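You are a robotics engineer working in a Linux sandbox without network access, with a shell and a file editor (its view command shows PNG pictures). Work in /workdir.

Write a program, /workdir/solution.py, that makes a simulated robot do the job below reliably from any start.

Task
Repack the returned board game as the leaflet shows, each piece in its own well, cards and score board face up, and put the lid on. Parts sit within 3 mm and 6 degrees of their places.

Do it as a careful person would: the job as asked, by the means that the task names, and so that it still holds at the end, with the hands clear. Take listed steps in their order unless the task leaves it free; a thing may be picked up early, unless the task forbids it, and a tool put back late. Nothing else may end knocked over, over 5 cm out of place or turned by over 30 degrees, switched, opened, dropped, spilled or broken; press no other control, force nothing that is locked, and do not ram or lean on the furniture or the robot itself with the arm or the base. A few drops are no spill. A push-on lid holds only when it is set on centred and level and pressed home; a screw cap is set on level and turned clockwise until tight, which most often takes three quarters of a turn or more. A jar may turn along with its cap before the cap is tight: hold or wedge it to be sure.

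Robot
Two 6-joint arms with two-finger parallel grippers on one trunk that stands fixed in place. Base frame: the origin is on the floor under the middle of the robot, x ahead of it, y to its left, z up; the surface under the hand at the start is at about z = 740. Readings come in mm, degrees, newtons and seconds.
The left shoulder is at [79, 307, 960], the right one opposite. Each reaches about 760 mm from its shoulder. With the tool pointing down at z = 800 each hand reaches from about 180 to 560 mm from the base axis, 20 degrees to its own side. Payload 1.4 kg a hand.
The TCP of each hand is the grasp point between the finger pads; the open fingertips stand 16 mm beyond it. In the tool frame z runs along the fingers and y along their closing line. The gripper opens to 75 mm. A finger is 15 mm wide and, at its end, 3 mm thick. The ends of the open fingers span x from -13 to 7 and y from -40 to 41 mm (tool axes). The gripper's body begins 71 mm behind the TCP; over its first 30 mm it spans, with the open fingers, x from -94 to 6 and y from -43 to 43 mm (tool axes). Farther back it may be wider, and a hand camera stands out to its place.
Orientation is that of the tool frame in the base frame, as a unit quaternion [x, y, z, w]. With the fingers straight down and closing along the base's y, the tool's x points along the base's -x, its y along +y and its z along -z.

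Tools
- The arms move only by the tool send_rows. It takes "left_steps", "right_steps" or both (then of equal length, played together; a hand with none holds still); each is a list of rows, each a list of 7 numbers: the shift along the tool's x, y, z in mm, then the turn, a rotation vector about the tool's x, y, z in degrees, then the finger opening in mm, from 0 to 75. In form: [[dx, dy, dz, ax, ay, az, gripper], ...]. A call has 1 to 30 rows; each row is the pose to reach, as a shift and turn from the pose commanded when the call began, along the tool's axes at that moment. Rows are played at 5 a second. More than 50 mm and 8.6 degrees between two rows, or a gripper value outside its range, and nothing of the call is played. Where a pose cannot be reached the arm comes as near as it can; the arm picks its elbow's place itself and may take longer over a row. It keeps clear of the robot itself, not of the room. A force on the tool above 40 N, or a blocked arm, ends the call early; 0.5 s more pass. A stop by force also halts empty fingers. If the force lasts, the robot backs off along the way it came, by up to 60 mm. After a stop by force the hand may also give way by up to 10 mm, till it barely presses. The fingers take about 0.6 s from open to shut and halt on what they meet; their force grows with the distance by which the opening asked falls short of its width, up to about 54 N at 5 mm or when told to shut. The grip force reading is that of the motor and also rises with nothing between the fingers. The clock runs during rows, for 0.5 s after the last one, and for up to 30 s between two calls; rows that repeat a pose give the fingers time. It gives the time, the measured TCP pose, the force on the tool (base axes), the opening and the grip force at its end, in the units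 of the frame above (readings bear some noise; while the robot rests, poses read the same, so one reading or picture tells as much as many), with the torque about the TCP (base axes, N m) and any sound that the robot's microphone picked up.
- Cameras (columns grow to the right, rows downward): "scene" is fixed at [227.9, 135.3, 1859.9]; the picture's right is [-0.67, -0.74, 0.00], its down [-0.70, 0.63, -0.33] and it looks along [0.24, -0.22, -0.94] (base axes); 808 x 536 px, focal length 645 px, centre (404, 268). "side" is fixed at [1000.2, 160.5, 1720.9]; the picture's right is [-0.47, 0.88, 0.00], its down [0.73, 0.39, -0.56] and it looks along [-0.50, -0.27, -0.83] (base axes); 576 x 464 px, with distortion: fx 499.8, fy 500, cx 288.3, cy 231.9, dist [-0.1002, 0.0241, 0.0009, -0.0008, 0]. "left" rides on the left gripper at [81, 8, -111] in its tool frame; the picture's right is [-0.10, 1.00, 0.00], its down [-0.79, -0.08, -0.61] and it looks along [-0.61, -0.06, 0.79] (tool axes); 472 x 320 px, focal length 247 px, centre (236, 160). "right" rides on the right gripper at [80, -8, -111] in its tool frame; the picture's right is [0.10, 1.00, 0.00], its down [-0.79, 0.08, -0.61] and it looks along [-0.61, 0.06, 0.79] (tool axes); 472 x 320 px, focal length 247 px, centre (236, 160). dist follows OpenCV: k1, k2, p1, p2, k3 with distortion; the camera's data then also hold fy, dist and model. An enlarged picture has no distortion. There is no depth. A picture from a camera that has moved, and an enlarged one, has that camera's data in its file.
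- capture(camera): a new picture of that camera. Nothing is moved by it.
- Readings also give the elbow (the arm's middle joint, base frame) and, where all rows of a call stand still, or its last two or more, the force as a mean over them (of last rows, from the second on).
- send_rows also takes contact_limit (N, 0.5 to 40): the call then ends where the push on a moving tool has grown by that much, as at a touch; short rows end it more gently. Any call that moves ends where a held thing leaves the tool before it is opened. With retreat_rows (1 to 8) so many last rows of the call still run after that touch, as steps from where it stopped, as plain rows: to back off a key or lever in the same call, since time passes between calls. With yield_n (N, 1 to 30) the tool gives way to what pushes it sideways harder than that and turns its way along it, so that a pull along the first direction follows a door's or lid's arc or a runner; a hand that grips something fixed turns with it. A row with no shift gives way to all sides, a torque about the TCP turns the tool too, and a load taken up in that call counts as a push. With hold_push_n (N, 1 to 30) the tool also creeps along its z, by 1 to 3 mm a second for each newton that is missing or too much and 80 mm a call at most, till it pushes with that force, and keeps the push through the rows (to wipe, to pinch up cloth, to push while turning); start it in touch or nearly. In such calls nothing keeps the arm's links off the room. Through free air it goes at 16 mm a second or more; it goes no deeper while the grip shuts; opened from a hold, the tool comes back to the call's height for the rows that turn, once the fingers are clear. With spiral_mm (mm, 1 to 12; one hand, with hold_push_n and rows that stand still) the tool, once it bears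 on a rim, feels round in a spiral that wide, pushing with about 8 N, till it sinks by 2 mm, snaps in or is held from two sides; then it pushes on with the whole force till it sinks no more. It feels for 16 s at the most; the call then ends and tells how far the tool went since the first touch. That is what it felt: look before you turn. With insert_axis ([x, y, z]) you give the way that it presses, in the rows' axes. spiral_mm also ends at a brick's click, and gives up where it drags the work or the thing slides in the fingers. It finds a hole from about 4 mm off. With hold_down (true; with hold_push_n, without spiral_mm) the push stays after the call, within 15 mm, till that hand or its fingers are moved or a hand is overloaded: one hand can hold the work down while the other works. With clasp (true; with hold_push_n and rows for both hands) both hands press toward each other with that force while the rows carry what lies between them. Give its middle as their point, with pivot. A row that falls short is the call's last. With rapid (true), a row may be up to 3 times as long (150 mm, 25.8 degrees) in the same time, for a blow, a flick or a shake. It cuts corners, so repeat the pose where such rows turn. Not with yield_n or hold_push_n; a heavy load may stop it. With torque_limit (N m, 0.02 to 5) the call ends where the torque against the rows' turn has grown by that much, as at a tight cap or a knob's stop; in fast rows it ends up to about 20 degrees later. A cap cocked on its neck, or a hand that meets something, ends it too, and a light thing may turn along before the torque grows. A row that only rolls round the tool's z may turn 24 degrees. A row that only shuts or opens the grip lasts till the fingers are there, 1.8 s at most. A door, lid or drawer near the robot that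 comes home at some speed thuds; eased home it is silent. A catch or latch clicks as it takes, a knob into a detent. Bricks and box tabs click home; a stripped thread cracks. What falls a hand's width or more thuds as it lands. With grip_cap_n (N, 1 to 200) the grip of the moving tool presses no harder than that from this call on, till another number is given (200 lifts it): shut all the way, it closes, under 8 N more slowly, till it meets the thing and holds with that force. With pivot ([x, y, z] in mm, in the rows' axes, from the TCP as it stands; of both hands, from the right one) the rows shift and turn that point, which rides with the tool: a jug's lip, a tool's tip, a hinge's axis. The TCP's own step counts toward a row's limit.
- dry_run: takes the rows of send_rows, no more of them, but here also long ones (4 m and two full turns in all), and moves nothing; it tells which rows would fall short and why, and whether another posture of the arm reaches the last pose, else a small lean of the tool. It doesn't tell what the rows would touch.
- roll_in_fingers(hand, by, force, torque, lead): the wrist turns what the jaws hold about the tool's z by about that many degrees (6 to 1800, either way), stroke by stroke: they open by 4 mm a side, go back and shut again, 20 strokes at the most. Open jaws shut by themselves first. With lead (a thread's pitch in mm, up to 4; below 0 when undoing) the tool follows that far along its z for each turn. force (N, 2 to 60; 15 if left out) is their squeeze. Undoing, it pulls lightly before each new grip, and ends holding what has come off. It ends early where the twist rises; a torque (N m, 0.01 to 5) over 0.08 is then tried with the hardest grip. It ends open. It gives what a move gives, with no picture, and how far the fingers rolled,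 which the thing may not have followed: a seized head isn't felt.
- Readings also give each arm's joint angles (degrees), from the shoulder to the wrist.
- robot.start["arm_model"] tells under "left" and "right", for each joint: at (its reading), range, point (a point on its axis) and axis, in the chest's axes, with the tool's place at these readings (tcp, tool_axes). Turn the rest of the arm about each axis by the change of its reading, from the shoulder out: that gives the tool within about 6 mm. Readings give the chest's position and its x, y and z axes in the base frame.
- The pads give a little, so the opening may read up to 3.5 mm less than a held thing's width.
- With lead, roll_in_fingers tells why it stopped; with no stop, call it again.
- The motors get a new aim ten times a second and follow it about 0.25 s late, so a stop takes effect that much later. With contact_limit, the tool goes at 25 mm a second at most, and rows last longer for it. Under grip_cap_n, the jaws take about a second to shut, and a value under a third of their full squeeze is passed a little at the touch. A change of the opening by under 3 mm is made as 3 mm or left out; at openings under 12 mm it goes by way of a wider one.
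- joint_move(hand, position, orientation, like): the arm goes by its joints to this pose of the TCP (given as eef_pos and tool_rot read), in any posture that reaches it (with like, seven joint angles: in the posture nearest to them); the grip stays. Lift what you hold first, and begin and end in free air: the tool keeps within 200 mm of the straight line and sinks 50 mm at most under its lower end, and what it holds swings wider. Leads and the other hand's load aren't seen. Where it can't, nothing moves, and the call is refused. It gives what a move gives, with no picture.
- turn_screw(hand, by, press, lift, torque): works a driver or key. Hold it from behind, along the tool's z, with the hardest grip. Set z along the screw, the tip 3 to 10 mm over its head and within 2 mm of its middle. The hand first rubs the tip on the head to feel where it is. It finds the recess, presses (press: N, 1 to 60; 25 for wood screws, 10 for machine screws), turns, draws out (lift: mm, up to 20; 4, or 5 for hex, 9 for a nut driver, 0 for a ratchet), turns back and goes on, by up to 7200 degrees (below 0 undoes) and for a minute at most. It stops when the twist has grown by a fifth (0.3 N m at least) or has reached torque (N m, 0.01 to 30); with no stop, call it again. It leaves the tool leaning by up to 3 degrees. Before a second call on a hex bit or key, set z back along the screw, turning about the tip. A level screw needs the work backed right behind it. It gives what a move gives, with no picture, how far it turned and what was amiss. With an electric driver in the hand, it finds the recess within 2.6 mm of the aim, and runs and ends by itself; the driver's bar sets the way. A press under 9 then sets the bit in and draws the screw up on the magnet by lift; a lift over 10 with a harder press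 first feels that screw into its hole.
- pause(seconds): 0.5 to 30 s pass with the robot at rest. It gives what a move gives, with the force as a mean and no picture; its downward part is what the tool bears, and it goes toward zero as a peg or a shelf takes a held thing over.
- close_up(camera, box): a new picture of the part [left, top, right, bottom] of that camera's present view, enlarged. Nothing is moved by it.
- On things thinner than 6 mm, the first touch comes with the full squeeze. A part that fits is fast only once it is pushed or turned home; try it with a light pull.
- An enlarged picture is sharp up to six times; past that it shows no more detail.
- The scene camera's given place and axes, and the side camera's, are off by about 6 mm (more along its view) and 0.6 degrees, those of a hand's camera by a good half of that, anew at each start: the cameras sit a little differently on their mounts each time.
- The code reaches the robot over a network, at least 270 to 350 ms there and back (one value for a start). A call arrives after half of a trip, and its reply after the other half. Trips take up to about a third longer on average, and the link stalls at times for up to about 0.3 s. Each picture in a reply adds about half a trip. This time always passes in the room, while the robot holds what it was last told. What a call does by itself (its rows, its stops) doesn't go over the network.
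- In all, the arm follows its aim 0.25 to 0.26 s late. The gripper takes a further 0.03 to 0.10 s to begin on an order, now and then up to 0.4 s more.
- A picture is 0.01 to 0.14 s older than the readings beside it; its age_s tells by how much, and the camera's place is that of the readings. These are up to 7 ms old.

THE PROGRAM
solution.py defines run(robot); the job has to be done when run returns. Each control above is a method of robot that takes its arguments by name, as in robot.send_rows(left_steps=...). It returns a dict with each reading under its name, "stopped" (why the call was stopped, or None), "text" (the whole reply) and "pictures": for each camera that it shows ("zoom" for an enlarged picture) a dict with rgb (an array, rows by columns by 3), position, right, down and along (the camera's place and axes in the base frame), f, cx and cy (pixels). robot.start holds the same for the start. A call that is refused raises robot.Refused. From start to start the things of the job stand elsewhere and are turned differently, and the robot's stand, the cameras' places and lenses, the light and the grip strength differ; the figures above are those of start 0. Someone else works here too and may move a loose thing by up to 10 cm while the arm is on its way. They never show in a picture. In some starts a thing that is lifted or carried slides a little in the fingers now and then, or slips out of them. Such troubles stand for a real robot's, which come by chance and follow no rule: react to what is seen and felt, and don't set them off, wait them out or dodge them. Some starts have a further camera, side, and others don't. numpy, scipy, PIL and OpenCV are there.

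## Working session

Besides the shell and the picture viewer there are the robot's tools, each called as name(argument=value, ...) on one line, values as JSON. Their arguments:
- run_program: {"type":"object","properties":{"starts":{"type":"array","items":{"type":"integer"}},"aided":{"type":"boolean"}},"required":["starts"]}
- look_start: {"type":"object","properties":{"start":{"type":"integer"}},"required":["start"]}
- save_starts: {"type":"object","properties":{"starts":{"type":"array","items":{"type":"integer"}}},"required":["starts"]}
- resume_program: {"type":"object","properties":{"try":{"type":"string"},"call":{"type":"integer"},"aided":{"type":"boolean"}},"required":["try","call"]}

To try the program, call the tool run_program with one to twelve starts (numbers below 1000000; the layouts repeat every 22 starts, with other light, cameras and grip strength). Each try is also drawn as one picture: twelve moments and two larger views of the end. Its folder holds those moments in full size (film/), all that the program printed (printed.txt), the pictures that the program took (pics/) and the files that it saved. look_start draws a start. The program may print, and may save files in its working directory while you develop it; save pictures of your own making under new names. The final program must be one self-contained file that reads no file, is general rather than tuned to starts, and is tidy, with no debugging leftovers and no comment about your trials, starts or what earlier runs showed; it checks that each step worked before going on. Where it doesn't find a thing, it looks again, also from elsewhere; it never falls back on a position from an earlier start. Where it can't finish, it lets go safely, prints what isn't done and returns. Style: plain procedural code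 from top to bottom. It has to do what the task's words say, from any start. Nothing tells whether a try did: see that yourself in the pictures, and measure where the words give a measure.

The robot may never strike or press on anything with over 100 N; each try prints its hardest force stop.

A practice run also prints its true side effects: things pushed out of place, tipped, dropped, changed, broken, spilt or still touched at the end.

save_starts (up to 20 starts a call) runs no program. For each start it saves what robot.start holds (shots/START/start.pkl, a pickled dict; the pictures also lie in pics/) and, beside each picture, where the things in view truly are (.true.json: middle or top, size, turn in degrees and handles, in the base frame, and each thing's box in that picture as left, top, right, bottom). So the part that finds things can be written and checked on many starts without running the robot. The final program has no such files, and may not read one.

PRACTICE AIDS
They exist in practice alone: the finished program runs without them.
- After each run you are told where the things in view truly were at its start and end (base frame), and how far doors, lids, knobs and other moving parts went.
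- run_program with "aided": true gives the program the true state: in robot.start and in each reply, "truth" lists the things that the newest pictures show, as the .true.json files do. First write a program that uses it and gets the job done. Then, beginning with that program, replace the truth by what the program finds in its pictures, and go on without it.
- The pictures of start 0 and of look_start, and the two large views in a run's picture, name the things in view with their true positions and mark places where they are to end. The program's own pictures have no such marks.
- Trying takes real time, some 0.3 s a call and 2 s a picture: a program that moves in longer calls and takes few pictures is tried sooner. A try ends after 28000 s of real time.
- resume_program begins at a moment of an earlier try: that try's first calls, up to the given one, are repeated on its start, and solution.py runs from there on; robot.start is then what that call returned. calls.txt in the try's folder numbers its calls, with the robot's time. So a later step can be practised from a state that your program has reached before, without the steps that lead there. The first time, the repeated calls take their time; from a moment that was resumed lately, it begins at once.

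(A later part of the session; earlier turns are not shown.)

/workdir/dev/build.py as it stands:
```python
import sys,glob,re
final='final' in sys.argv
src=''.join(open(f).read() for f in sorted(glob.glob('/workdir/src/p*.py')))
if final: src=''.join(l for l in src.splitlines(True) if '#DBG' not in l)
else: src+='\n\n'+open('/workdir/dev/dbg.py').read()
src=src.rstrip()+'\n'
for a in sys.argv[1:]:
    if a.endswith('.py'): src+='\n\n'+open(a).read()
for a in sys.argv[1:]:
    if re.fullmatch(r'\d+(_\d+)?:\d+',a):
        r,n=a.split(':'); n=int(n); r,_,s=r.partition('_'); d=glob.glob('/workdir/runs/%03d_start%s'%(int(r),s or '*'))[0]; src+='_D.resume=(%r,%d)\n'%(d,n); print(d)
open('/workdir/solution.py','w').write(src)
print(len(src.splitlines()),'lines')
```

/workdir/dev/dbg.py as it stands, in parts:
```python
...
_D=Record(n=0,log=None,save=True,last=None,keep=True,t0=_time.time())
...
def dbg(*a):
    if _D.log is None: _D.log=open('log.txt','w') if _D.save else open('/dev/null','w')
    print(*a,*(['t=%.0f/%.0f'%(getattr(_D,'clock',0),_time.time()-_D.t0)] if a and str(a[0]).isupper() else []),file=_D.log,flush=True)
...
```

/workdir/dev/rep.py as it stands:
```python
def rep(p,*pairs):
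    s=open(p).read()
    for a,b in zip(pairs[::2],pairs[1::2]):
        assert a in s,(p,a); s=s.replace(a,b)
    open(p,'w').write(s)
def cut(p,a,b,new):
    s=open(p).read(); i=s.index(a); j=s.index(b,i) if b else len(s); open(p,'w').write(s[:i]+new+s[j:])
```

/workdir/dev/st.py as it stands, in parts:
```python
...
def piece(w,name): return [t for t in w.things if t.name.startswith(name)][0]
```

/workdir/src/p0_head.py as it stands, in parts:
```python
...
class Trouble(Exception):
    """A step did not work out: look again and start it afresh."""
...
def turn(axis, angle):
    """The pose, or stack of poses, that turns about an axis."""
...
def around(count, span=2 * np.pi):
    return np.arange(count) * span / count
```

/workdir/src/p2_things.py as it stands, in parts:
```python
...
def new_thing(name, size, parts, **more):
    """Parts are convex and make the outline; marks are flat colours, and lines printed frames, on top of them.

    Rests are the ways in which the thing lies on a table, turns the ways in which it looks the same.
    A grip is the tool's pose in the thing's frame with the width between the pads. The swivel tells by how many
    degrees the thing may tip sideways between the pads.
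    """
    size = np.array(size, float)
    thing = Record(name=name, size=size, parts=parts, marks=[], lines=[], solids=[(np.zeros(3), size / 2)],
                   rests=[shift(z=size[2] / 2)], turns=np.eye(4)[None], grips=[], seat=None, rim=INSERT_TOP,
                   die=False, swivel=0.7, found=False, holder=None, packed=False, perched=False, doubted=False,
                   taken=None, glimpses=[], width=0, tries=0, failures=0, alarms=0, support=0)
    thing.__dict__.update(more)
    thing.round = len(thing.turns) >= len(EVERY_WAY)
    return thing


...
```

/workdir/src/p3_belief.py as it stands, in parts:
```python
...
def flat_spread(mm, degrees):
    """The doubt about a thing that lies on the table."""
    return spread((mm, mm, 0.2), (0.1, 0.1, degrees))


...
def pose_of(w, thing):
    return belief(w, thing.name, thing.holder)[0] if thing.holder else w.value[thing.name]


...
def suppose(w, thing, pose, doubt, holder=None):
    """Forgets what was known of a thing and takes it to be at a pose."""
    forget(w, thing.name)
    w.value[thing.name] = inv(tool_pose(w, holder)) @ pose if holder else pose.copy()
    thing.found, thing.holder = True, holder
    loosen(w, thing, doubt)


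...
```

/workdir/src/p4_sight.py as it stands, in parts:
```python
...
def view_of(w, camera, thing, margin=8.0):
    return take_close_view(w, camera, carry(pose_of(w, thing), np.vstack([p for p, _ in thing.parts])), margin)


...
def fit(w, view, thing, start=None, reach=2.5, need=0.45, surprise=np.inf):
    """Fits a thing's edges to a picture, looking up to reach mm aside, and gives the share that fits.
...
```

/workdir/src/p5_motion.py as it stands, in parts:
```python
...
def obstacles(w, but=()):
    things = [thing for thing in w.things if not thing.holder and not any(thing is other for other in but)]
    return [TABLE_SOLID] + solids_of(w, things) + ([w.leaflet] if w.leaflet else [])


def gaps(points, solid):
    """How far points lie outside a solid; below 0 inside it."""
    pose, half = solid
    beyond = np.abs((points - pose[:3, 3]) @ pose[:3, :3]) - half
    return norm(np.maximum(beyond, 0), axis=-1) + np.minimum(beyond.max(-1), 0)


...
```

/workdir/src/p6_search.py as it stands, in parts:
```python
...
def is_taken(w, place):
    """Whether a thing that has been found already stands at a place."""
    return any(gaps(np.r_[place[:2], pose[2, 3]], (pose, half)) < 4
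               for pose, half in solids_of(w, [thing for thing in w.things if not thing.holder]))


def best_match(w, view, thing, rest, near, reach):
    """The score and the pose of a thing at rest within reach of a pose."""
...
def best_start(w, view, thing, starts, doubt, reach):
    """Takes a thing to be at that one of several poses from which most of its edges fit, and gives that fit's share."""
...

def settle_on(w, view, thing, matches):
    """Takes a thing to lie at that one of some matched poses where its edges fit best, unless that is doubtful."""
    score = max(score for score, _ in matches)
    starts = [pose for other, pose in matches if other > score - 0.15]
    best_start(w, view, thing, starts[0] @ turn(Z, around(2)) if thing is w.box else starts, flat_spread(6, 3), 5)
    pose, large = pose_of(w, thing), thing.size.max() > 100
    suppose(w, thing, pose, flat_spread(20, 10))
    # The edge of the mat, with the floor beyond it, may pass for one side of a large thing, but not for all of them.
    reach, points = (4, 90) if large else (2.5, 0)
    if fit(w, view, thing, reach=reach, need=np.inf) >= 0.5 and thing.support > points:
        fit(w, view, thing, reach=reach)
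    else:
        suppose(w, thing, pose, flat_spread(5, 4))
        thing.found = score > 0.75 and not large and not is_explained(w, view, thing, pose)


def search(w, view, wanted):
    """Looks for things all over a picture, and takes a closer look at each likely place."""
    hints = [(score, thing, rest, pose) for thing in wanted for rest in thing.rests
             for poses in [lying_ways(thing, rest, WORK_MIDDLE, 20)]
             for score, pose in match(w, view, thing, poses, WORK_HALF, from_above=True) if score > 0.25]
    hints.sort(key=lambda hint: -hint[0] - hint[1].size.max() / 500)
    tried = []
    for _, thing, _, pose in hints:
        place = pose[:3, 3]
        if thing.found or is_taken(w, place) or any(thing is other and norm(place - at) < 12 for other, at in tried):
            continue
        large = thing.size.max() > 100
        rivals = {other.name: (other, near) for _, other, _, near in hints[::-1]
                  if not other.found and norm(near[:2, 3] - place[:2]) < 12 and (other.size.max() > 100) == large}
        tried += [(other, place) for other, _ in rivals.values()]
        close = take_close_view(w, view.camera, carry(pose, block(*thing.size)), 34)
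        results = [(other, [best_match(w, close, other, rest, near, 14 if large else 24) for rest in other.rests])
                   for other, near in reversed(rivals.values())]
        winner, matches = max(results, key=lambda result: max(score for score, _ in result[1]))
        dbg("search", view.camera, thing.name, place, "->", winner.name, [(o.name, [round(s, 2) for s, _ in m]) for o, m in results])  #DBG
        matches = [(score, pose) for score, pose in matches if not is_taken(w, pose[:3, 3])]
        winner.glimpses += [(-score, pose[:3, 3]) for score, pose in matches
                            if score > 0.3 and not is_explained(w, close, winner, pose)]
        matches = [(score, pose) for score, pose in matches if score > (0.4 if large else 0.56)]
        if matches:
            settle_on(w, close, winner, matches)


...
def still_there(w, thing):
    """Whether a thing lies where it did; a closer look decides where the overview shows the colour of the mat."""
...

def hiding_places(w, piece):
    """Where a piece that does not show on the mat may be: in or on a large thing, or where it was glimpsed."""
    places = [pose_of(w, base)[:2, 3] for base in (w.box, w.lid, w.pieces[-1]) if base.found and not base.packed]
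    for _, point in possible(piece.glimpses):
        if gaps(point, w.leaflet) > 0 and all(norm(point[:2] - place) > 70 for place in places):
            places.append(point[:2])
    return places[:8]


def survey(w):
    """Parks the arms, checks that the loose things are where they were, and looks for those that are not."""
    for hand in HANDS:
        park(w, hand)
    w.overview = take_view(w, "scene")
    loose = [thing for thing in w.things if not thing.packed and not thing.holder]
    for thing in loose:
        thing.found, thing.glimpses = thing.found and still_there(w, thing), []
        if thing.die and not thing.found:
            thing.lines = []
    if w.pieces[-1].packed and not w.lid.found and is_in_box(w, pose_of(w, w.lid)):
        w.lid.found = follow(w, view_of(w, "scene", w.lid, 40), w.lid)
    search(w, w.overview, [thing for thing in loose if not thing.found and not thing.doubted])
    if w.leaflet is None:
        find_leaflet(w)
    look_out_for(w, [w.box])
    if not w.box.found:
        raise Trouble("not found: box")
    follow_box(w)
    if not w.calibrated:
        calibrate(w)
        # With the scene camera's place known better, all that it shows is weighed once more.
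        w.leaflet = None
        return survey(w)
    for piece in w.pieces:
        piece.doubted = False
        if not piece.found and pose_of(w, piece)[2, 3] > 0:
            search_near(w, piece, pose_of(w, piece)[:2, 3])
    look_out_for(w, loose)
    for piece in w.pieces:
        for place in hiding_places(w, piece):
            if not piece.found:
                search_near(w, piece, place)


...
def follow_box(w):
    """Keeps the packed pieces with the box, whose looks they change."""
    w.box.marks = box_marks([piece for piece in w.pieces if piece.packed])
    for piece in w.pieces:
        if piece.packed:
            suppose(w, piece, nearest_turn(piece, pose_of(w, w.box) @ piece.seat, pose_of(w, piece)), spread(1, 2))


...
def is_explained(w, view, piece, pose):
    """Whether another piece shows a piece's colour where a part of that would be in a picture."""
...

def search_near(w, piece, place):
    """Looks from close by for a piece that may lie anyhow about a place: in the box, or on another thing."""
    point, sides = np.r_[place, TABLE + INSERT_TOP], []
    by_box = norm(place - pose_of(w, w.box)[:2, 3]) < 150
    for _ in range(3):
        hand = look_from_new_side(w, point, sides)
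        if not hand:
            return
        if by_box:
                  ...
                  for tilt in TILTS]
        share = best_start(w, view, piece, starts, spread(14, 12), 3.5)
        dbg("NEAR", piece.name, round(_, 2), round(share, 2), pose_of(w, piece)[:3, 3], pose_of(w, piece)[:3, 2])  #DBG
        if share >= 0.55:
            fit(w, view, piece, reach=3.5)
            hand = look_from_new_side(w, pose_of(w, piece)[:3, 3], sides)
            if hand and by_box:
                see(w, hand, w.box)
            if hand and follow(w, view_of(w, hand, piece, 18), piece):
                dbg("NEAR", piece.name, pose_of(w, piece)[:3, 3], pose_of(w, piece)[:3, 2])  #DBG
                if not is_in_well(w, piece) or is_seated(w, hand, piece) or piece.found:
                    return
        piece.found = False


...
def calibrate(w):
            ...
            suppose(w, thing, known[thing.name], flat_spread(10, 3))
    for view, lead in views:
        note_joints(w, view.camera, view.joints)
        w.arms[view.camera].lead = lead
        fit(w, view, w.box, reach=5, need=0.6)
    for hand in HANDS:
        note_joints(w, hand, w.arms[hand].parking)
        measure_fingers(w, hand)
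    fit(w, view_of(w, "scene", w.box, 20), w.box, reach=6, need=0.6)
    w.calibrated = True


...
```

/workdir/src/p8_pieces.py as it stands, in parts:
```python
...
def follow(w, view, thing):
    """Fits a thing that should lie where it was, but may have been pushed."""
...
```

View /workdir/v/a.png

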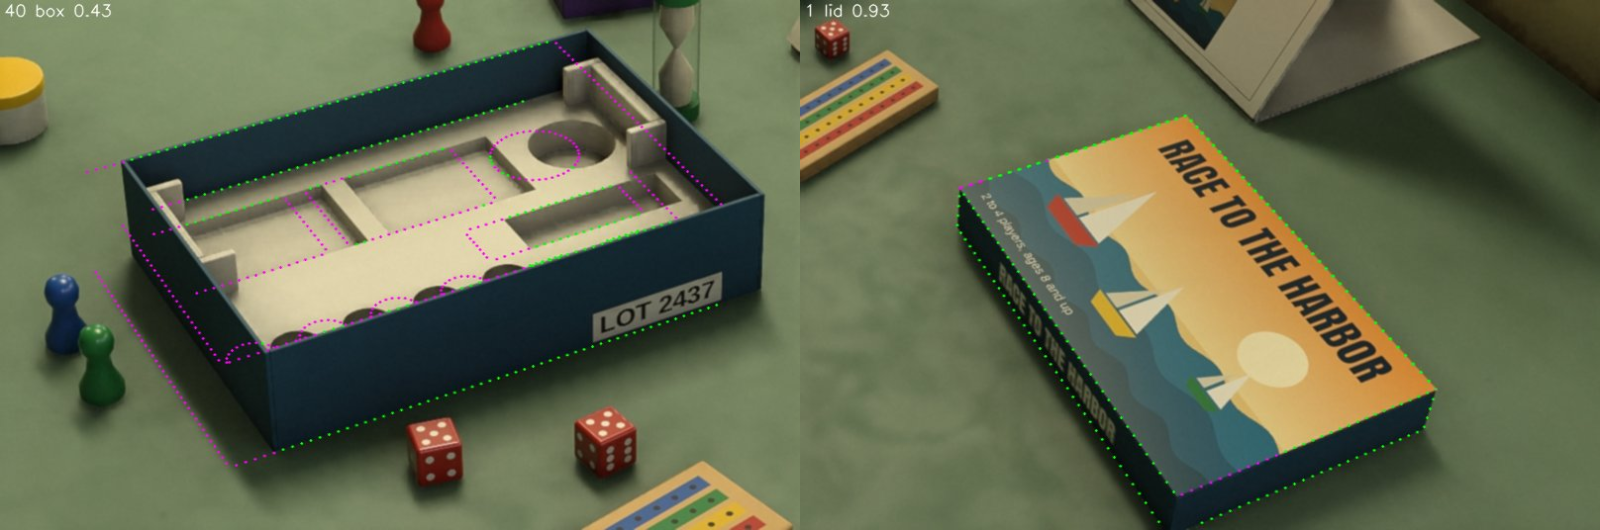

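```bash
cd /workdir; cat > dev/e.py <<'E'
from rep import *
rep('src/p6_search.py',
'''    fit(w, view_of(w, "scene", w.box, 20), w.box, reach=6, need=0.6)
''','''    view = view_of(w, "scene", w.box, 35)
    fit(w, view, w.box, best_match(w, view, w.box, np.eye(4), pose_of(w, w.box), 45)[1], 6, 0.6)
''',
"[best_match(w, close, other, rest, near, 14 if large else 24) for rest in other.rests])","[best_match(w, close, other, rest, near, 24) for rest in other.rests])")
E
python dev/e.py && python dev/build.py; for d in runs/07[129]_start* runs/08[07]_start*; do grep -m1 "fit .* scene box.* step" <(sed -n '/fit .* right None/,$p' $d/log.txt) | sed "s|^|${d##*/} |"; done | awk '{print $1,$8,$9,$NF}' | sort -k3 -n | head -8
```

```text
2756 lines
087_start1001 share 0.44 REJECT
080_start192 share 0.47 REJECT
087_start2019 share 0.81 0.6
087_start2036 share 0.82 1.2
071_start154 share 0.84 0.3
079_start182 share 0.85 0.6
087_start192 share 0.85 0.6
071_start145 share 0.86 0.5
```

run_program(starts=[1001])

```text
start 1001: the program ran to its end; ended at 1217 s after 679 calls; force stops 0; side effects: none; picture: runs/089_start1001/film.png
truly, at the start (base frame, mm): blue game box middle [519.0, 119.0, 764.0], turned 2.0 degrees; game pawn middle [366.0, 105.0, 756.0], turned 101.0 degrees; game pawn middle [590.0, 290.0, 756.0], turned -174.0 degrees; game pawn middle [364.0, 143.0, 756.0], turned -118.0 degrees; game pawn middle [507.0, 432.0, 756.0], turned -82.0 degrees; game die middle [524.0, -22.0, 749.0], turned -171.0 degrees; game die middle [464.0, 2.0, 749.0], turned -99.0 degrees; sand timer middle [663.0, 184.0, 775.0], turned 65.0 degrees; token tub middle [390.0, 310.0, 753.0], turned 86.0 degrees; card pack middle [650.0, 384.0, 749.0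], turned 179.0 degrees; card pack middle [691.0, 298.0, 749.0], turned 170.0 degrees; score board middle [460.0, -99.0, 746.0], turned -166.0 degrees; picture lid middle [588.0, -320.0, 756.0], turned -93.0 degrees
truly, at the end (base frame, mm): blue game box middle [315.0, 37.0, 764.0], turned -90.0 degrees; game pawn middle [272.0, 122.0, 761.0], turned 56.0 degrees; game pawn middle [271.0, 92.0, 761.0], turned 97.0 degrees; game pawn middle [271.0, 61.0, 761.0], turned 169.0 degrees; game pawn middle [271.0, 31.0, 761.0], turned 99.0 degrees; game die middle [263.0, -9.0, 762.0], turned -90.0 degrees; game die middle [264.0, -45.0, 762.0], turned 179.0 degrees; sand timer middle [296.0, -25.0, 761.0], turned 0.0 degrees; token tub middle [345.0, -40.0, 759.0], turned -108.0 degrees; card pack middle [347.0, 101.0, 763.0], turned 90.0 degrees; card pack middle [347.0, 22.0, 763.0], turned 90.0 degrees; score board middle [345.0, 37.0, 778.0], turned -90.0 degrees; picture lid middle [316.0, 37.0, 774.0], turned -90.0 degrees
Trouble: a move ended early: stopped in row 5 (left hand): the held thing left the tool; the commanded pose is now the measured one.
The game is packed and its lid is on.
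```

```bash
cd /workdir; L=runs/089_start1001/log.txt; grep -v "creep\|^left off\|^right off" $L | grep -v "^    [a-su-z]" | grep -v "^    tub" | awk '!/search/ || /0\.[4-9]/' | grep -v "fit .* \(left\|right\) box\|None" | grep -n "timer\|leaflet\|scene box\|TROUBLE\|there\|NEAR" | sed -n 1,45p | sed 's/np.float64//g; s/array//g' | cut -c1-150; grep -n "TROUBLE" -B12 -A14 $L | grep -v creep | cut -c1-150
```

```text
3:search scene box [538. 150. 740.] -> box [('box', [0.8])]
4:  fit 2 scene box f2661 n575 share 0.83 step [-0.24 -2.33 -1.9 ] [-0.09  0.04  1.24] chi 1.5 
13:search scene timer [370.89  48.89 775.  ] -> timer [('timer', [0.34, 0.35])]
16:search scene timer [691.11 205.33 775.  ] -> timer [('timer', [0.41, 0.24])]
17:search scene timer [610.44 232.22 775.  ] -> timer [('timer', [0.05, 0.04])]
20:search scene timer [542.     7.33 751.  ] -> first die [('timer', [0.05, 0.02]), ('first die', [0.68]), ('second die', [0.68])]
24:search scene timer [351.33 110.   751.  ] -> timer [('timer', [0.26, 0.46])]
25:search scene timer [363.56 156.44 751.  ] -> timer [('timer', [0.22, 0.4])]
30:  fit 40 scene box f2584 n575 share 0.86 step [ 2.15  3.86 -2.08] [ 0.04 -0.09  0.34] chi 0.9 
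31:search scene timer [664.22 185.78 775.  ] -> timer [('timer', [0.42, 0.11])]
32:search scene timer [ 854.89 -300.67  751.  ] -> timer [('timer', [0.21, 0.44])]
34:search scene timer [329.33 100.22 751.  ] -> timer [('timer', [0.15, 0.46])]
37:search left timer [671.56 180.89 751.  ] -> timer [('timer', [0.57, 0.42])]
38:  fit 42 left timer f1382 n72 share 0.92 step [ 2.64  0.51 -1.21] [ 0.08 -0.21  0.03] chi 2.1 
39:    timer (([663.85, 186.1 , 774.93]), (0.0), (1.0)) 
40:leaflet (([889.72,  30.28, 890.  ]), (-1.0), ([150.  , 240.86, 150.  ]))
81:  fit 61 scene box f1814 n639 share 0.80 step [-0.08  3.01  0.26] [ 0.2   0.06 -0.04] chi 1.2 
147:TROUBLE a move ended early: stopped in row 5 (left hand): the held thing left the tool; the commanded pose is now the measured one t=443/231
150:    timer (([665.76, 189.09, 774.89]), (0.0), (1.0)) 
151:leaflet (([889.72,  30.28, 890.  ]), (-1.0), ([150.  , 240.86, 150.  ]))
197:STAGE timer 2.1 left [450. 240. 751.] t=560/291
198:  again timer [0.77, 0.65] [0.86, 0.86, 0.86]
199:  fit 134 left timer f465 n111 share 0.86 step [ 0.3   2.48 -0.78] [ 0.27 -0.07  0.07] chi 1.8 
200:  fit 135 left timer f566 n160 share 0.81 step [ 0.15  1.01 -0.4 ] [ 0.15 -0.06  0.04] chi 1.2 
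201:  fit 136 left timer f513 n121 share 0.85 step [-1.8  -0.38  0.7 ] [ 0.17 -0.02 -0.  ] chi 3.7 
204:  fit 137 left timer f448 n118 share 0.84 step [-2.33 -1.37 -0.57] [ 2.41 -5.4  -0.01] chi 1.3 
207:  fit 138 left timer f442 n117 share 0.83 step [-0.06 -0.02 -0.01] [ 0.05 -0.15 -0.  ] chi 0.1 
209:  fit 139 left timer f442 n117 share 0.84 step [-0.05 -0.02 -0.  ] [ 0.05 -0.12 -0.  ] chi 0.2 
210:  fit 140 left timer f442 n119 share 0.91 step [-0.07 -0.02  0.29] [ 0.29  0.01 -0.12] chi 0.3 
212:  fit 141 left timer f442 n118 share 0.91 step [-0.08 -0.01  0.2 ] [ 0.14  0.01 -0.08] chi 0.9 
215:  fit 142 left timer f470 n102 share 0.93 step [0.5  0.84 1.04] [-0.09 -0.12 -0.24] chi 1.4 
217:PACK timer 0.3 left 10.0 t=606/311
218:  again timer [0.8, 0.74] [0.9, 0.9, 0.9]
219:  fit 143 left timer f529 n147 share 0.90 step [ 1.24  0.35 -0.53] [-0.47  0.04 -0.11] chi 2.4 
220:  fit 144 left timer f618 n177 share 0.85 step [-0.06 -0.84  0.04] [-0.3  -0.01 -0.06] chi 1.6 
221:  fit 145 left timer f573 n178 share 0.76 step [ 0.08 -0.64  0.27] [-0.17 -0.04 -0.  ] chi 1.2 
224:  fit 146 left timer f498 n164 share 0.94 step [-0.11 -1.68  1.67] [-0.98  0.01 -0.17] chi 0.9 
226:  fit 147 left timer f498 n163 share 0.94 step [-0.08 -1.27  1.18] [-0.73  0.01 -0.15] chi 1.7 
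227:  fit 148 left timer f493 n162 share 0.88 step [ 0.05  0.26 -1.24] [-1.75 -0.02 -0.02] chi 0.5 
229:  fit 151 left timer f419 n153 share 0.78 step [ 0.08 -0.04  0.06] [-0.26 -0.   -0.16] chi 1.0 
231:  fit 153 left timer f418 n153 share 0.82 step [-0.04  0.09  0.09] [0.1  0.   0.05] chi 0.5 
233:  fit 155 left timer f418 n125 share 0.87 step [-0.02 -0.16 -0.14] [-0.04  0.   -0.04] chi 0.5 
235:  fit 159 left timer f538 n77 share 0.96 step [-0.34 -2.13  0.1 ] [ 0.78  0.   -0.05] chi 1.9 
236:SEAT timer True 0.96 [ 2.11 -0.34  0.1 ]  t=654/333
366:  fit 266 left timer f973 n86 share 0.85 step [ 0.18 -1.76  0.16] [ 1.22 -0.01 -0.14] chi 2.1 
245-== state 219
246-PACK purple card pack 0.0 left 0.0 t=425/224
248-  again purple card pack [0.86, 0.84] [0.93, 0.93, 0.93]
249-  fit 94 left purple card pack f547 n275 share 0.93 step [-2.98  0.9  -0.32] [0.   0.17 0.47] chi 1.3 
251-  fit 95 left purple card pack f602 n254 share 0.99 step [-0.36  0.23 -0.22] [0.03 0.11 0.01] chi 0.6 
253-  fit 96 left purple card pack f566 n248 share 0.97 step [-0.01 -0.07 -0.11] [-0.02 -0.   -0.02] chi 0.3 
254-  grip error [-0.42 -0.11  0.06  0.63  0.61 -0.04]
255-  width 44.2 45
256-  play left t=443 err [-0. -0.  0.] F [0.3, -0.2, -1.3] stopped in row 5 (left hand): the held thing left the tool; the commanded pose is now the 
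257:TROUBLE a move ended early: stopped in row 5 (left hand): the held thing left the tool; the commanded pose is now the measured one t=443/231
258-search scene purple card pack [490. 234. 749.] -> purple card pack [('purple card pack', [0.83])]
259-  fit 97 scene purple card pack f4225 n229 share 0.94 step [-0.85  1.33  0.01] [ 0.05  0.03 -0.79] chi 0.4 
260-left off [ 0.23  0.35 -0.56  0.69  1.25  0.17] base [ 1.74  4.35  0.03 -0.06 -0.5  -0.06] mount [  81.27    7.95 -111.07] given [  80.46    7.82 -
261-right off [ 0.32  1.52 -0.96  2.96  0.73  2.74] base [12.19  0.23 -0.84 -0.24 -0.92  0.09] mount [  80.64   -8.06 -112.17] given [  80.54   -8.01 
262-    box (array([310.83,  43.64, 739.63]), np.float64(-90.0), np.float64(1.0)) 
263-    lid (array([ 589.63, -317.15,  755.99]), np.float64(-93.1), np.float64(1.0)) 
264-    orange card pack (array([342.76, 107.66, 762.66]), np.float64(-90.0), np.float64(1.0)) packed
265-    purple card pack (array([493.69, 239.83, 749.  ]), np.float64(-0.8), np.float64(1.0)) 
266-    tub (array([391.64, 316.31, 753.01]), np.float64(0.0), np.float64(1.0)) 
267-    timer (array([665.76, 189.09, 774.89]), np.float64(0.0), np.float64(1.0)) 
268-    first die (array([526.24, -20.56, 748.99]), np.float64(9.1), np.float64(1.0)) 
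269-    second die (array([465.6 ,   4.23, 749.  ]), np.float64(80.6), np.float64(1.0)) 
270-    green pawn (array([ 408.22, -241.06,  756.07]), np.float64(-0.0), np.float64(1.0)) 
271-    red pawn (array([591.28, 296.2 , 756.03]), np.float64(0.0), np.float64(1.0)) 
```

```bash
cd /workdir; cat > dev/y.py <<'E'
_old_settle=settle_on
def settle_on(w,view,thing,matches):
    if thing.name not in ('timer','second die'): _old_settle(w,view,thing,matches)
_old_next=next_step
def next_step(w): raise SystemExit
E
python dev/build.py dev/y.py
```

```text
2763 lines
```

run_program(starts=[1001,2036])

```text
start 1001: the program ran to its end; ended at 544 s after 287 calls; force stops 0; side effects: none; picture: runs/090_start1001/film.png
truly, at the start (base frame, mm): blue game box middle [519.0, 119.0, 764.0], turned 2.0 degrees; game pawn middle [366.0, 105.0, 756.0], turned 101.0 degrees; game pawn middle [590.0, 290.0, 756.0], turned -174.0 degrees; game pawn middle [364.0, 143.0, 756.0], turned -118.0 degrees; game pawn middle [507.0, 432.0, 756.0], turned -82.0 degrees; game die middle [524.0, -22.0, 749.0], turned -171.0 degrees; game die middle [464.0, 2.0, 749.0], turned -99.0 degrees; sand timer middle [663.0, 184.0, 775.0], turned 65.0 degrees; token tub middle [390.0, 310.0, 753.0], turned 86.0 degrees; card pack middle [650.0, 384.0, 749.0], turned 179.0 degrees; card pack middle [691.0, 298.0, 749.0], turned 170.0 degrees; score board middle [460.0, -99.0, 746.0], turned -166.0 degrees; picture lid middle [588.0, -320.0, 756.0], turned -93.0 degrees
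truly, at the end (base frame, mm): blue game box middle [519.0, 119.0, 764.0], turned 2.0 degrees; game pawn middle [366.0, 105.0, 756.0], turned 101.0 degrees; game pawn middle [590.0, 290.0, 756.0], turned -174.0 degrees; game pawn middle [364.0, 143.0, 756.0], turned -118.0 degrees; game pawn middle [507.0, 432.0, 756.0], turned -82.0 degrees; game die middle [524.0, -22.0, 749.0], turned -171.0 degrees; game die middle [464.0, 2.0, 749.0], turned -99.0 degrees; sand timer middle [663.0, 184.0, 775.0], turned 65.0 degrees; token tub middle [390.0, 310.0, 753.0], turned 86.0 degrees; card pack middle [650.0, 384.0, 749.0], turned 179.0 degrees; card pack middle [691.0, 298.0, 749.0], turned 170.0 degrees; score board middle [460.0, -99.0, 746.0], turned -166.0 degrees; picture lid middle [588.0, -320.0, 756.0], turned -93.0 degrees; leaflet middle [829.0, -1.0, 873.0], turned -91.0 degrees

start 2036: the program ran to its end; ended at 547 s after 339 calls; force stops 0; side effects: none; picture: runs/090_start2036/film.png
truly, at the start (base frame, mm): blue game box middle [384.0, -11.0, 764.0], turned 166.0 degrees; game pawn middle [658.0, 312.0, 756.0], turned -109.0 degrees; game pawn middle [647.0, 402.0, 756.0], turned 10.0 degrees; game pawn middle [334.0, 135.0, 756.0], turned -88.0 degrees; game pawn middle [682.0, 173.0, 756.0], turned -10.0 degrees; game die middle [594.0, -136.0, 749.0], turned -51.0 degrees; game die middle [643.0, -12.0, 749.0], turned 161.0 degrees; sand timer middle [458.0, 416.0, 775.0], turned 70.0 degrees; token tub middle [486.0, 240.0, 753.0], turned 27.0 degrees; card pack middle [568.0, 125.0, 749.0], turned 174.0 degrees; card pack middle [456.0, 333.0, 749.0], turned 114.0 degrees; score board middle [408.0, -259.0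, 746.0], turned -114.0 degrees; picture lid middle [586.0, -282.0, 756.0], turned 87.0 degrees
truly, at the end (base frame, mm): blue game box middle [329.0, 13.0, 764.0], turned 169.0 degrees; game pawn middle [658.0, 312.0, 756.0], turned -109.0 degrees; game pawn middle [647.0, 402.0, 756.0], turned 10.0 degrees; game pawn middle [334.0, 135.0, 756.0], turned -88.0 degrees; game pawn middle [682.0, 173.0, 756.0], turned -10.0 degrees; game die middle [594.0, -136.0, 749.0], turned -51.0 degrees; game die middle [643.0, -12.0, 749.0], turned 161.0 degrees; sand timer middle [458.0, 416.0, 775.0], turned 70.0 degrees; token tub middle [486.0, 240.0, 753.0], turned 27.0 degrees; card pack middle [568.0, 125.0, 749.0], turned 174.0 degrees; card pack middle [456.0, 333.0, 749.0], turned 114.0 degrees; score board middle [408.0, -259.0, 746.0], turned -114.0 degrees; picture lid middle [586.0, -282.0, 756.0], turned 87.0 degrees; leaflet middle [826.0, -54.0, 873.0], turned -91.0 degrees
Trouble: the box is not where it was.
```

```bash
cd /workdir; for s in 1001 2036; do grep "NEAR\|    timer\|    first\|    second\|SEAT" runs/090_start$s/log.txt | sed 's/np.float64//g; s/array//g' | cut -c1-130; done; grep -n "== state\|CLASP\|BOARD" runs/089_start1001/log.txt | tail -8;  grep -n "== state\|CLASP\|BOARD" runs/088_start2062/log.txt | tail -8
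```

```text
SEAT timer False 0.0 [0. 0. 0.]  t=275/150
NEAR timer 0.5 0.43 [574.26 148.99 764.23] [0.87 0.41 0.26] t=275/154
SEAT timer False 0.0 [ 0.  0. -0.]  t=290/158
NEAR timer 0.5 0.92 [448.07  97.39 764.03] [0.31 0.   0.95] t=290/162
SEAT timer False 0.14 [-0.  0. -0.]  t=304/168
NEAR timer 0.5 0.16 [469.55 152.69 760.58] [ 0.45 -0.38  0.81] t=304/173
NEAR timer 0.56 0.47 [ 689.24 -406.38  784.04] [-0.83  0.17 -0.53] t=324/181
NEAR timer 0.63 0.11 [ 630.41 -415.66  762.07] [-0.11  0.98  0.17] t=333/187
NEAR timer 0.61 0.24 [ 573.27 -269.1   808.79] [0.06 1.   0.02] t=342/194
NEAR timer 0.41 0.38 [ 439.08 -163.61  784.09] [-0.25  0.86  0.45] t=361/204
NEAR timer 0.49 0.36 [ 573.35 -213.43  760.29] [ 0.1  -0.58  0.81] t=373/211
NEAR timer 0.39 0.14 [ 785.18 -427.64  770.57] [0.15 0.27 0.95] t=382/217
NEAR timer 0.36 0.0 [ 756.79 -381.57  776.71] [0.4  0.92 0.  ] t=388/222
NEAR timer 0.4 0.0 [ 796.2  -424.33  786.3 ] [0.06 1.   0.  ] t=395/228
NEAR timer 0.8 0.45 [710.52 141.9  768.18] [ 0.87  0.4  -0.29] t=412/236
NEAR timer 0.79 0.27 [730.97 183.69 772.94] [-0.71  0.68  0.17] t=420/241
NEAR timer 0.76 0.27 [697.1   94.87 784.32] [ 0.94  0.12 -0.31] t=430/248
NEAR timer 0.48 0.37 [ 625.1  -326.66  758.02] [0.82 0.05 0.57] t=450/256
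NEAR timer 0.48 0.13 [ 636.31 -120.28  804.6 ] [-0.55 -0.2   0.81] t=458/262
NEAR timer 0.64 0.28 [731.23 124.96 758.71] [-0.4   0.87  0.29] t=481/271
NEAR timer 0.85 0.38 [736.37 170.44 776.11] [0.98 0.13 0.12] t=488/275
NEAR timer 0.8 0.56 [726.17 199.42 759.87] [ 0.87  0.01 -0.49] t=494/280
NEAR timer 0.65 0.59 [758.6  156.73 774.05] [0.31 0.   0.95] t=504/287
NEAR timer [748.22 157.28 777.75] [ 0.63 -0.02  0.78] t=511/289
SEAT second die False 0.27 [0. 0. 0.]  t=517/292
NEAR second die 0.39 0.61 [571.71 168.53 770.73] [-0.31  0.    0.95] t=517/293
SEAT second die False 0.0 [ 0. -0.  0.]  t=532/298
NEAR second die 0.32 0.73 [471.33  18.75 770.52] [-0.15 -0.27  0.95] t=532/300
NEAR second die [464.53   5.56 749.1 ] [0.   0.01 1.  ] t=543/303
    timer (([748.67, 157.67, 777.82]), (-0.5), (0.78)) 
    first die (([526.01, -20.65, 748.99]), (9.1), (1.0)) 
    second die (([464.53,   5.56, 749.1 ]), (80.7), (1.0)) 
SEAT timer False 0.29 [-0.07  0.    6.16] PERCH t=415/252
NEAR timer 0.5 0.22 [284.35 -37.94 773.98] [0.82 0.05 0.57] t=415/255
SEAT timer False 0.29 [-0.07  0.    6.16] PERCH t=426/258
NEAR timer 0.5 0.34 [358.74 -17.14 762.03] [-0.39  0.92 -0.03] t=426/261
SEAT timer False 0.25 [-0.07  0.    6.16] PERCH t=436/264
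NEAR timer 0.84 0.24 [415.13  78.4  783.74] [0.44 0.88 0.17] t=436/267
NEAR timer 0.73 0.27 [ 614.41 -311.47  768.2 ] [ 0.14  0.98 -0.1 ] t=456/275
NEAR timer 0.57 0.2 [ 600.44 -299.85  784.06] [ 0.61  0.79 -0.12] t=465/280
NEAR timer 0.5 0.16 [ 536.58 -375.46  777.15] [-0.01  0.97  0.23] t=474/286
NEAR timer 0.48 0.38 [ 513.8  -215.61  793.57] [ 0.45 -0.38  0.81] t=485/293
NEAR timer 0.48 0.97 [ 459.71 -199.59  761.87] [-0.96  0.18 -0.23] t=496/299
NEAR timer [ 461.24 -201.3   754.33] [-0.9   0.41 -0.16] t=506/301
SEAT second die False 0.0 [ 0.  0. -0.]  t=511/303
NEAR second die 0.37 0.33 [309.4   52.95 771.  ] [-0.29 -0.51  0.81] t=511/305
SEAT second die False 0.0 [0. 0. 0.]  t=521/308
NEAR second die 0.34 0.12 [340.71 -27.94 768.79] [0. 0. 1.] t=521/310
SEAT second die False 0.0 [ 0. -0. -0.]  t=532/312
NEAR second die 0.36 0.14 [272.67  61.62 781.75] [0.31 0.   0.95] t=532/315
NEAR second die 0.38 0.63 [ 602.19 -344.02  772.17] [-0.55  0.2   0.81] t=540/318
NEAR second die [ 603.75 -347.69  768.82] [-0.32  0.43  0.85] t=546/320
    timer (([ 461.5 , -203.49,  754.45]), (161.7), (-0.16)) 
    first die (([642.57, -12.18, 748.99]), (71.3), (1.0)) 
    second die (([ 603.75, -347.69,  768.82]), (4.1), (0.85)) 
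587:== state 513
619:== state 542
705:== state 595
709:BOARD [-0.32 -1.35  1.27] t=1057/505
710:CLASP inf {'left': 0, 'right': 0} [ 589.63 -317.15  755.99] -93.0632110097609 t=1057/505
722:== state 613
726:BOARD [-0.29 -1.31  1.22] t=1094/521
727:CLASP 0.5 {'left': 12, 'right': 0} [502.49 -70.16 756.08] -89.19808010136188 t=1094/521
553:== state 483
591:== state 515
677:== state 570
681:BOARD [0.1  1.   0.13] t=966/442
682:CLASP inf {'left': 0, 'right': 0} [ 577.15 -355.79  756.05] -101.6602492314174 t=966/442
694:== state 587
698:BOARD [0.15 1.01 0.06] t=1002/459
699:CLASP 0.5 {'left': 12, 'right': 12} [504.28 -26.85 756.13] -90.33634286295177 t=1002/459
```

```bash
cd /workdir; cat > dev/e.py <<'E'
from rep import *
rep('src/p2_things.py',"taken=None, glimpses=[], width=0,","taken=None, width=0,")
cut('src/p6_search.py','def hiding_places','def survey','')
cut('src/p6_search.py','def settle_on','def search(',
'''def settle_on(w, view, thing, matches):
    """Takes a thing to lie at that one of some matched poses where its edges fit best, unless that is doubtful.

    The worse its colours match, the better its edges have to fit.
    """
    score = max(score for score, _ in matches)
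    starts = [pose for other, pose in matches if other > score - 0.15]
    best_start(w, view, thing, starts[0] @ turn(Z, around(2)) if thing is w.box else starts, flat_spread(6, 3), 5)
    pose, large = pose_of(w, thing), thing.size.max() > 100
    suppose(w, thing, pose, flat_spread(20, 10))
    alone = not large and not is_explained(w, view, thing, pose)
    # The edge of the mat, with the floor beyond it, may pass for one side of a large thing, but not for all of them.
    reach, need, points = (4, 0.5, 90) if large else (2.5, 0.5, 0) if score > 0.56 and alone else (2.5, 0.75, 55)
    dbg("  settle", thing.name, round(score, 2), alone, round(float(fit(w, view, thing, reach=reach, need=np.inf)), 2), thing.support, pose[:3, 3])  #DBG
    if fit(w, view, thing, reach=reach, need=np.inf) >= need and thing.support > points:
        fit(w, view, thing, reach=reach)
    else:
        suppose(w, thing, pose, flat_spread(5, 4))
        thing.found = score > 0.75 and alone


''')
cut('src/p6_search.py','        matches = [(score, pose) for score, pose in matches if not is_taken','        if matches:\n            settle_on',
'''        matches = [(score, pose) for score, pose in matches if score > 0.4 and not is_taken(w, pose[:3, 3])]
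''')
rep('src/p6_search.py',
"thing.found, thing.glimpses = thing.found and still_there(w, thing), []","thing.found = thing.found and still_there(w, thing)",
'''    for piece in w.pieces:
        for place in hiding_places(w, piece):
            if not piece.found:
                search_near(w, piece, place)
''','''    for piece, base in product(w.pieces, (w.box, w.lid, w.pieces[-1])):
        if base.found and not base.packed and not piece.found:
            search_near(w, piece, pose_of(w, base)[:2, 3])
''',
'''            if hand and follow(w, view_of(w, hand, piece, 18), piece):
''','''            if hand and follow(w, view_of(w, hand, piece, 18), piece) and lies_free(w, piece):
''',
'''def search_near(''','''def lies_free(w, piece):
    """Whether a piece's middle is clear of other things, as that of a picture printed on them is not."""
    middle = pose_of(w, piece)[:3, 3]
    return all(gaps(middle, solid) > piece.size.min() / 5 for solid in obstacles(w, [piece, w.box]))


def search_near(''')
E
python dev/e.py; cat > dev/y.py <<'E'
_old_next=next_step
def next_step(w): raise SystemExit
E
python dev/build.py dev/y.py; sed -n '/^def search(/,/^def table_colours/p' src/p6_search.py
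```

```text
2758 lines
def search(w, view, wanted):
    """Looks for things all over a picture, and takes a closer look at each likely place."""
    hints = [(score, thing, rest, pose) for thing in wanted for rest in thing.rests
             for poses in [lying_ways(thing, rest, WORK_MIDDLE, 20)]
             for score, pose in match(w, view, thing, poses, WORK_HALF, from_above=True) if score > 0.25]
    hints.sort(key=lambda hint: -hint[0] - hint[1].size.max() / 500)
    tried = []
    for _, thing, _, pose in hints:
        place = pose[:3, 3]
        if thing.found or is_taken(w, place) or any(thing is other and norm(place - at) < 12 for other, at in tried):
            continue
        large = thing.size.max() > 100
        rivals = {other.name: (other, near) for _, other, _, near in hints[::-1]
                  if not other.found and norm(near[:2, 3] - place[:2]) < 12 and (other.size.max() > 100) == large}
        tried += [(other, place) for other, _ in rivals.values()]
        close = take_close_view(w, view.camera, carry(pose, block(*thing.size)), 34)
        results = [(other, [best_match(w, close, other, rest, near, 24) for rest in other.rests])
                   for other, near in reversed(rivals.values())]
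        winner, matches = max(results, key=lambda result: max(score for score, _ in result[1]))
        dbg("search", view.camera, thing.name, place, "->", winner.name, [(o.name, [round(s, 2) for s, _ in m]) for o, m in results])  #DBG
        matches = [(score, pose) for score, pose in matches if score > 0.4 and not is_taken(w, pose[:3, 3])]
        if matches:
            settle_on(w, close, winner, matches)


def table_colours(w, points):
```

```bash
cd /workdir; cat > dev/y.py <<'E'
_old_next=next_step
def next_step(w):
    _D.k=getattr(_D,'k',0)+1
    if _D.k==1:
        w.box.found=False; follow_box(w); raise Trouble('test')
    if _D.k==2:
        w.box.found=False; w.pieces[-1].packed=False; follow_box(w); raise Trouble('test 2')
    raise SystemExit
E
python dev/build.py dev/y.py 89_1001:595
```

```text
/workdir/runs/089_start1001
2765 lines
```

resume_program(try="089_start1001", call=595)

```text
start 1001: the program ran to its end; ended at 1062 s after 8 calls; force stops 0; side effects: none; picture: runs/091_start1001/film.png
truly, at the start (base frame, mm): blue game box middle [519.0, 119.0, 764.0], turned 2.0 degrees; game pawn middle [366.0, 105.0, 756.0], turned 101.0 degrees; game pawn middle [590.0, 290.0, 756.0], turned -174.0 degrees; game pawn middle [364.0, 143.0, 756.0], turned -118.0 degrees; game pawn middle [507.0, 432.0, 756.0], turned -82.0 degrees; game die middle [524.0, -22.0, 749.0], turned -171.0 degrees; game die middle [464.0, 2.0, 749.0], turned -99.0 degrees; sand timer middle [663.0, 184.0, 775.0], turned 65.0 degrees; token tub middle [390.0, 310.0, 753.0], turned 86.0 degrees; card pack middle [650.0, 384.0, 749.0], turned 179.0 degrees; card pack middle [691.0, 298.0, 749.0], turned 170.0 degrees; score board middle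 [460.0, -99.0, 746.0], turned -166.0 degrees; picture lid middle [588.0, -320.0, 756.0], turned -93.0 degrees
truly, at the end (base frame, mm): blue game box middle [308.0, 42.0, 764.0], turned -90.0 degrees; game pawn middle [267.0, 126.0, 761.0], turned 56.0 degrees; game pawn middle [265.0, 96.0, 761.0], turned 97.0 degrees; game pawn middle [265.0, 66.0, 761.0], turned 168.0 degrees; game pawn middle [265.0, 35.0, 761.0], turned 99.0 degrees; game die middle [258.0, -4.0, 762.0], turned -91.0 degrees; game die middle [258.0, -41.0, 762.0], turned 179.0 degrees; sand timer middle [291.0, -21.0, 761.0], turned 0.0 degrees; token tub middle [339.0, -36.0, 759.0], turned -108.0 degrees; card pack middle [341.0, 105.0, 763.0], turned 89.0 degrees; card pack middle [341.0, 26.0, 763.0], turned 90.0 degrees; score board middle [340.0, 41.0, 778.0], turned -90.0 degrees; picture lid middle [588.0, -320.0, 756.0], turned -93.0 degrees
Trouble: test.
Trouble: test 2.
```

```bash
cd /workdir; grep -v "creep\|^left off\|^right off\|packed$" runs/091_*/log.txt | sed 's/np.float64//g; s/array//g' | cut -c1-150
```

```text
== state 595
TROUBLE test t=0/267
search scene box [310.  54. 740.] -> box [('box', [0.69])]
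  settle box 0.69 False 0.71 302 [310.   46.5 740. ]
  fit 1 scene box f2051 n423 share 0.71 step [-0.5  -0.26 -0.35] [ 0.09 -0.05  0.46] chi 1.1 
    box (([309.44,  45.96, 739.94]), (-90.2), (1.0)) 
    lid (([ 589.63, -317.15,  755.99]), (-93.1), (1.0)) 
leaflet (([889.72,  30.28, 890.  ]), (-1.0), ([150.  , 240.86, 150.  ]))
== state 601
TROUBLE test 2 t=1057/273
search scene box [310.  54. 740.] -> box [('box', [0.54])]
  settle box 0.54 False 0.71 296 [310.  44. 740.]
  fit 2 scene box f2051 n417 share 0.71 step [-0.53  2.3  -0.29] [ 0.07 -0.05  0.46] chi 0.9 
    box (([309.42,  46.07, 739.95]), (-90.2), (1.0)) 
    lid (([ 589.63, -317.15,  755.99]), (-93.1), (1.0)) 
    score board (([341.42,  45.8 , 777.96]), (-90.2), (1.0)) 
leaflet (([889.72,  30.28, 890.  ]), (-1.0), ([150.  , 240.86, 150.  ]))
== state 603
```

```bash
cd /workdir; python dev/build.py
```

```text
2754 lines
```

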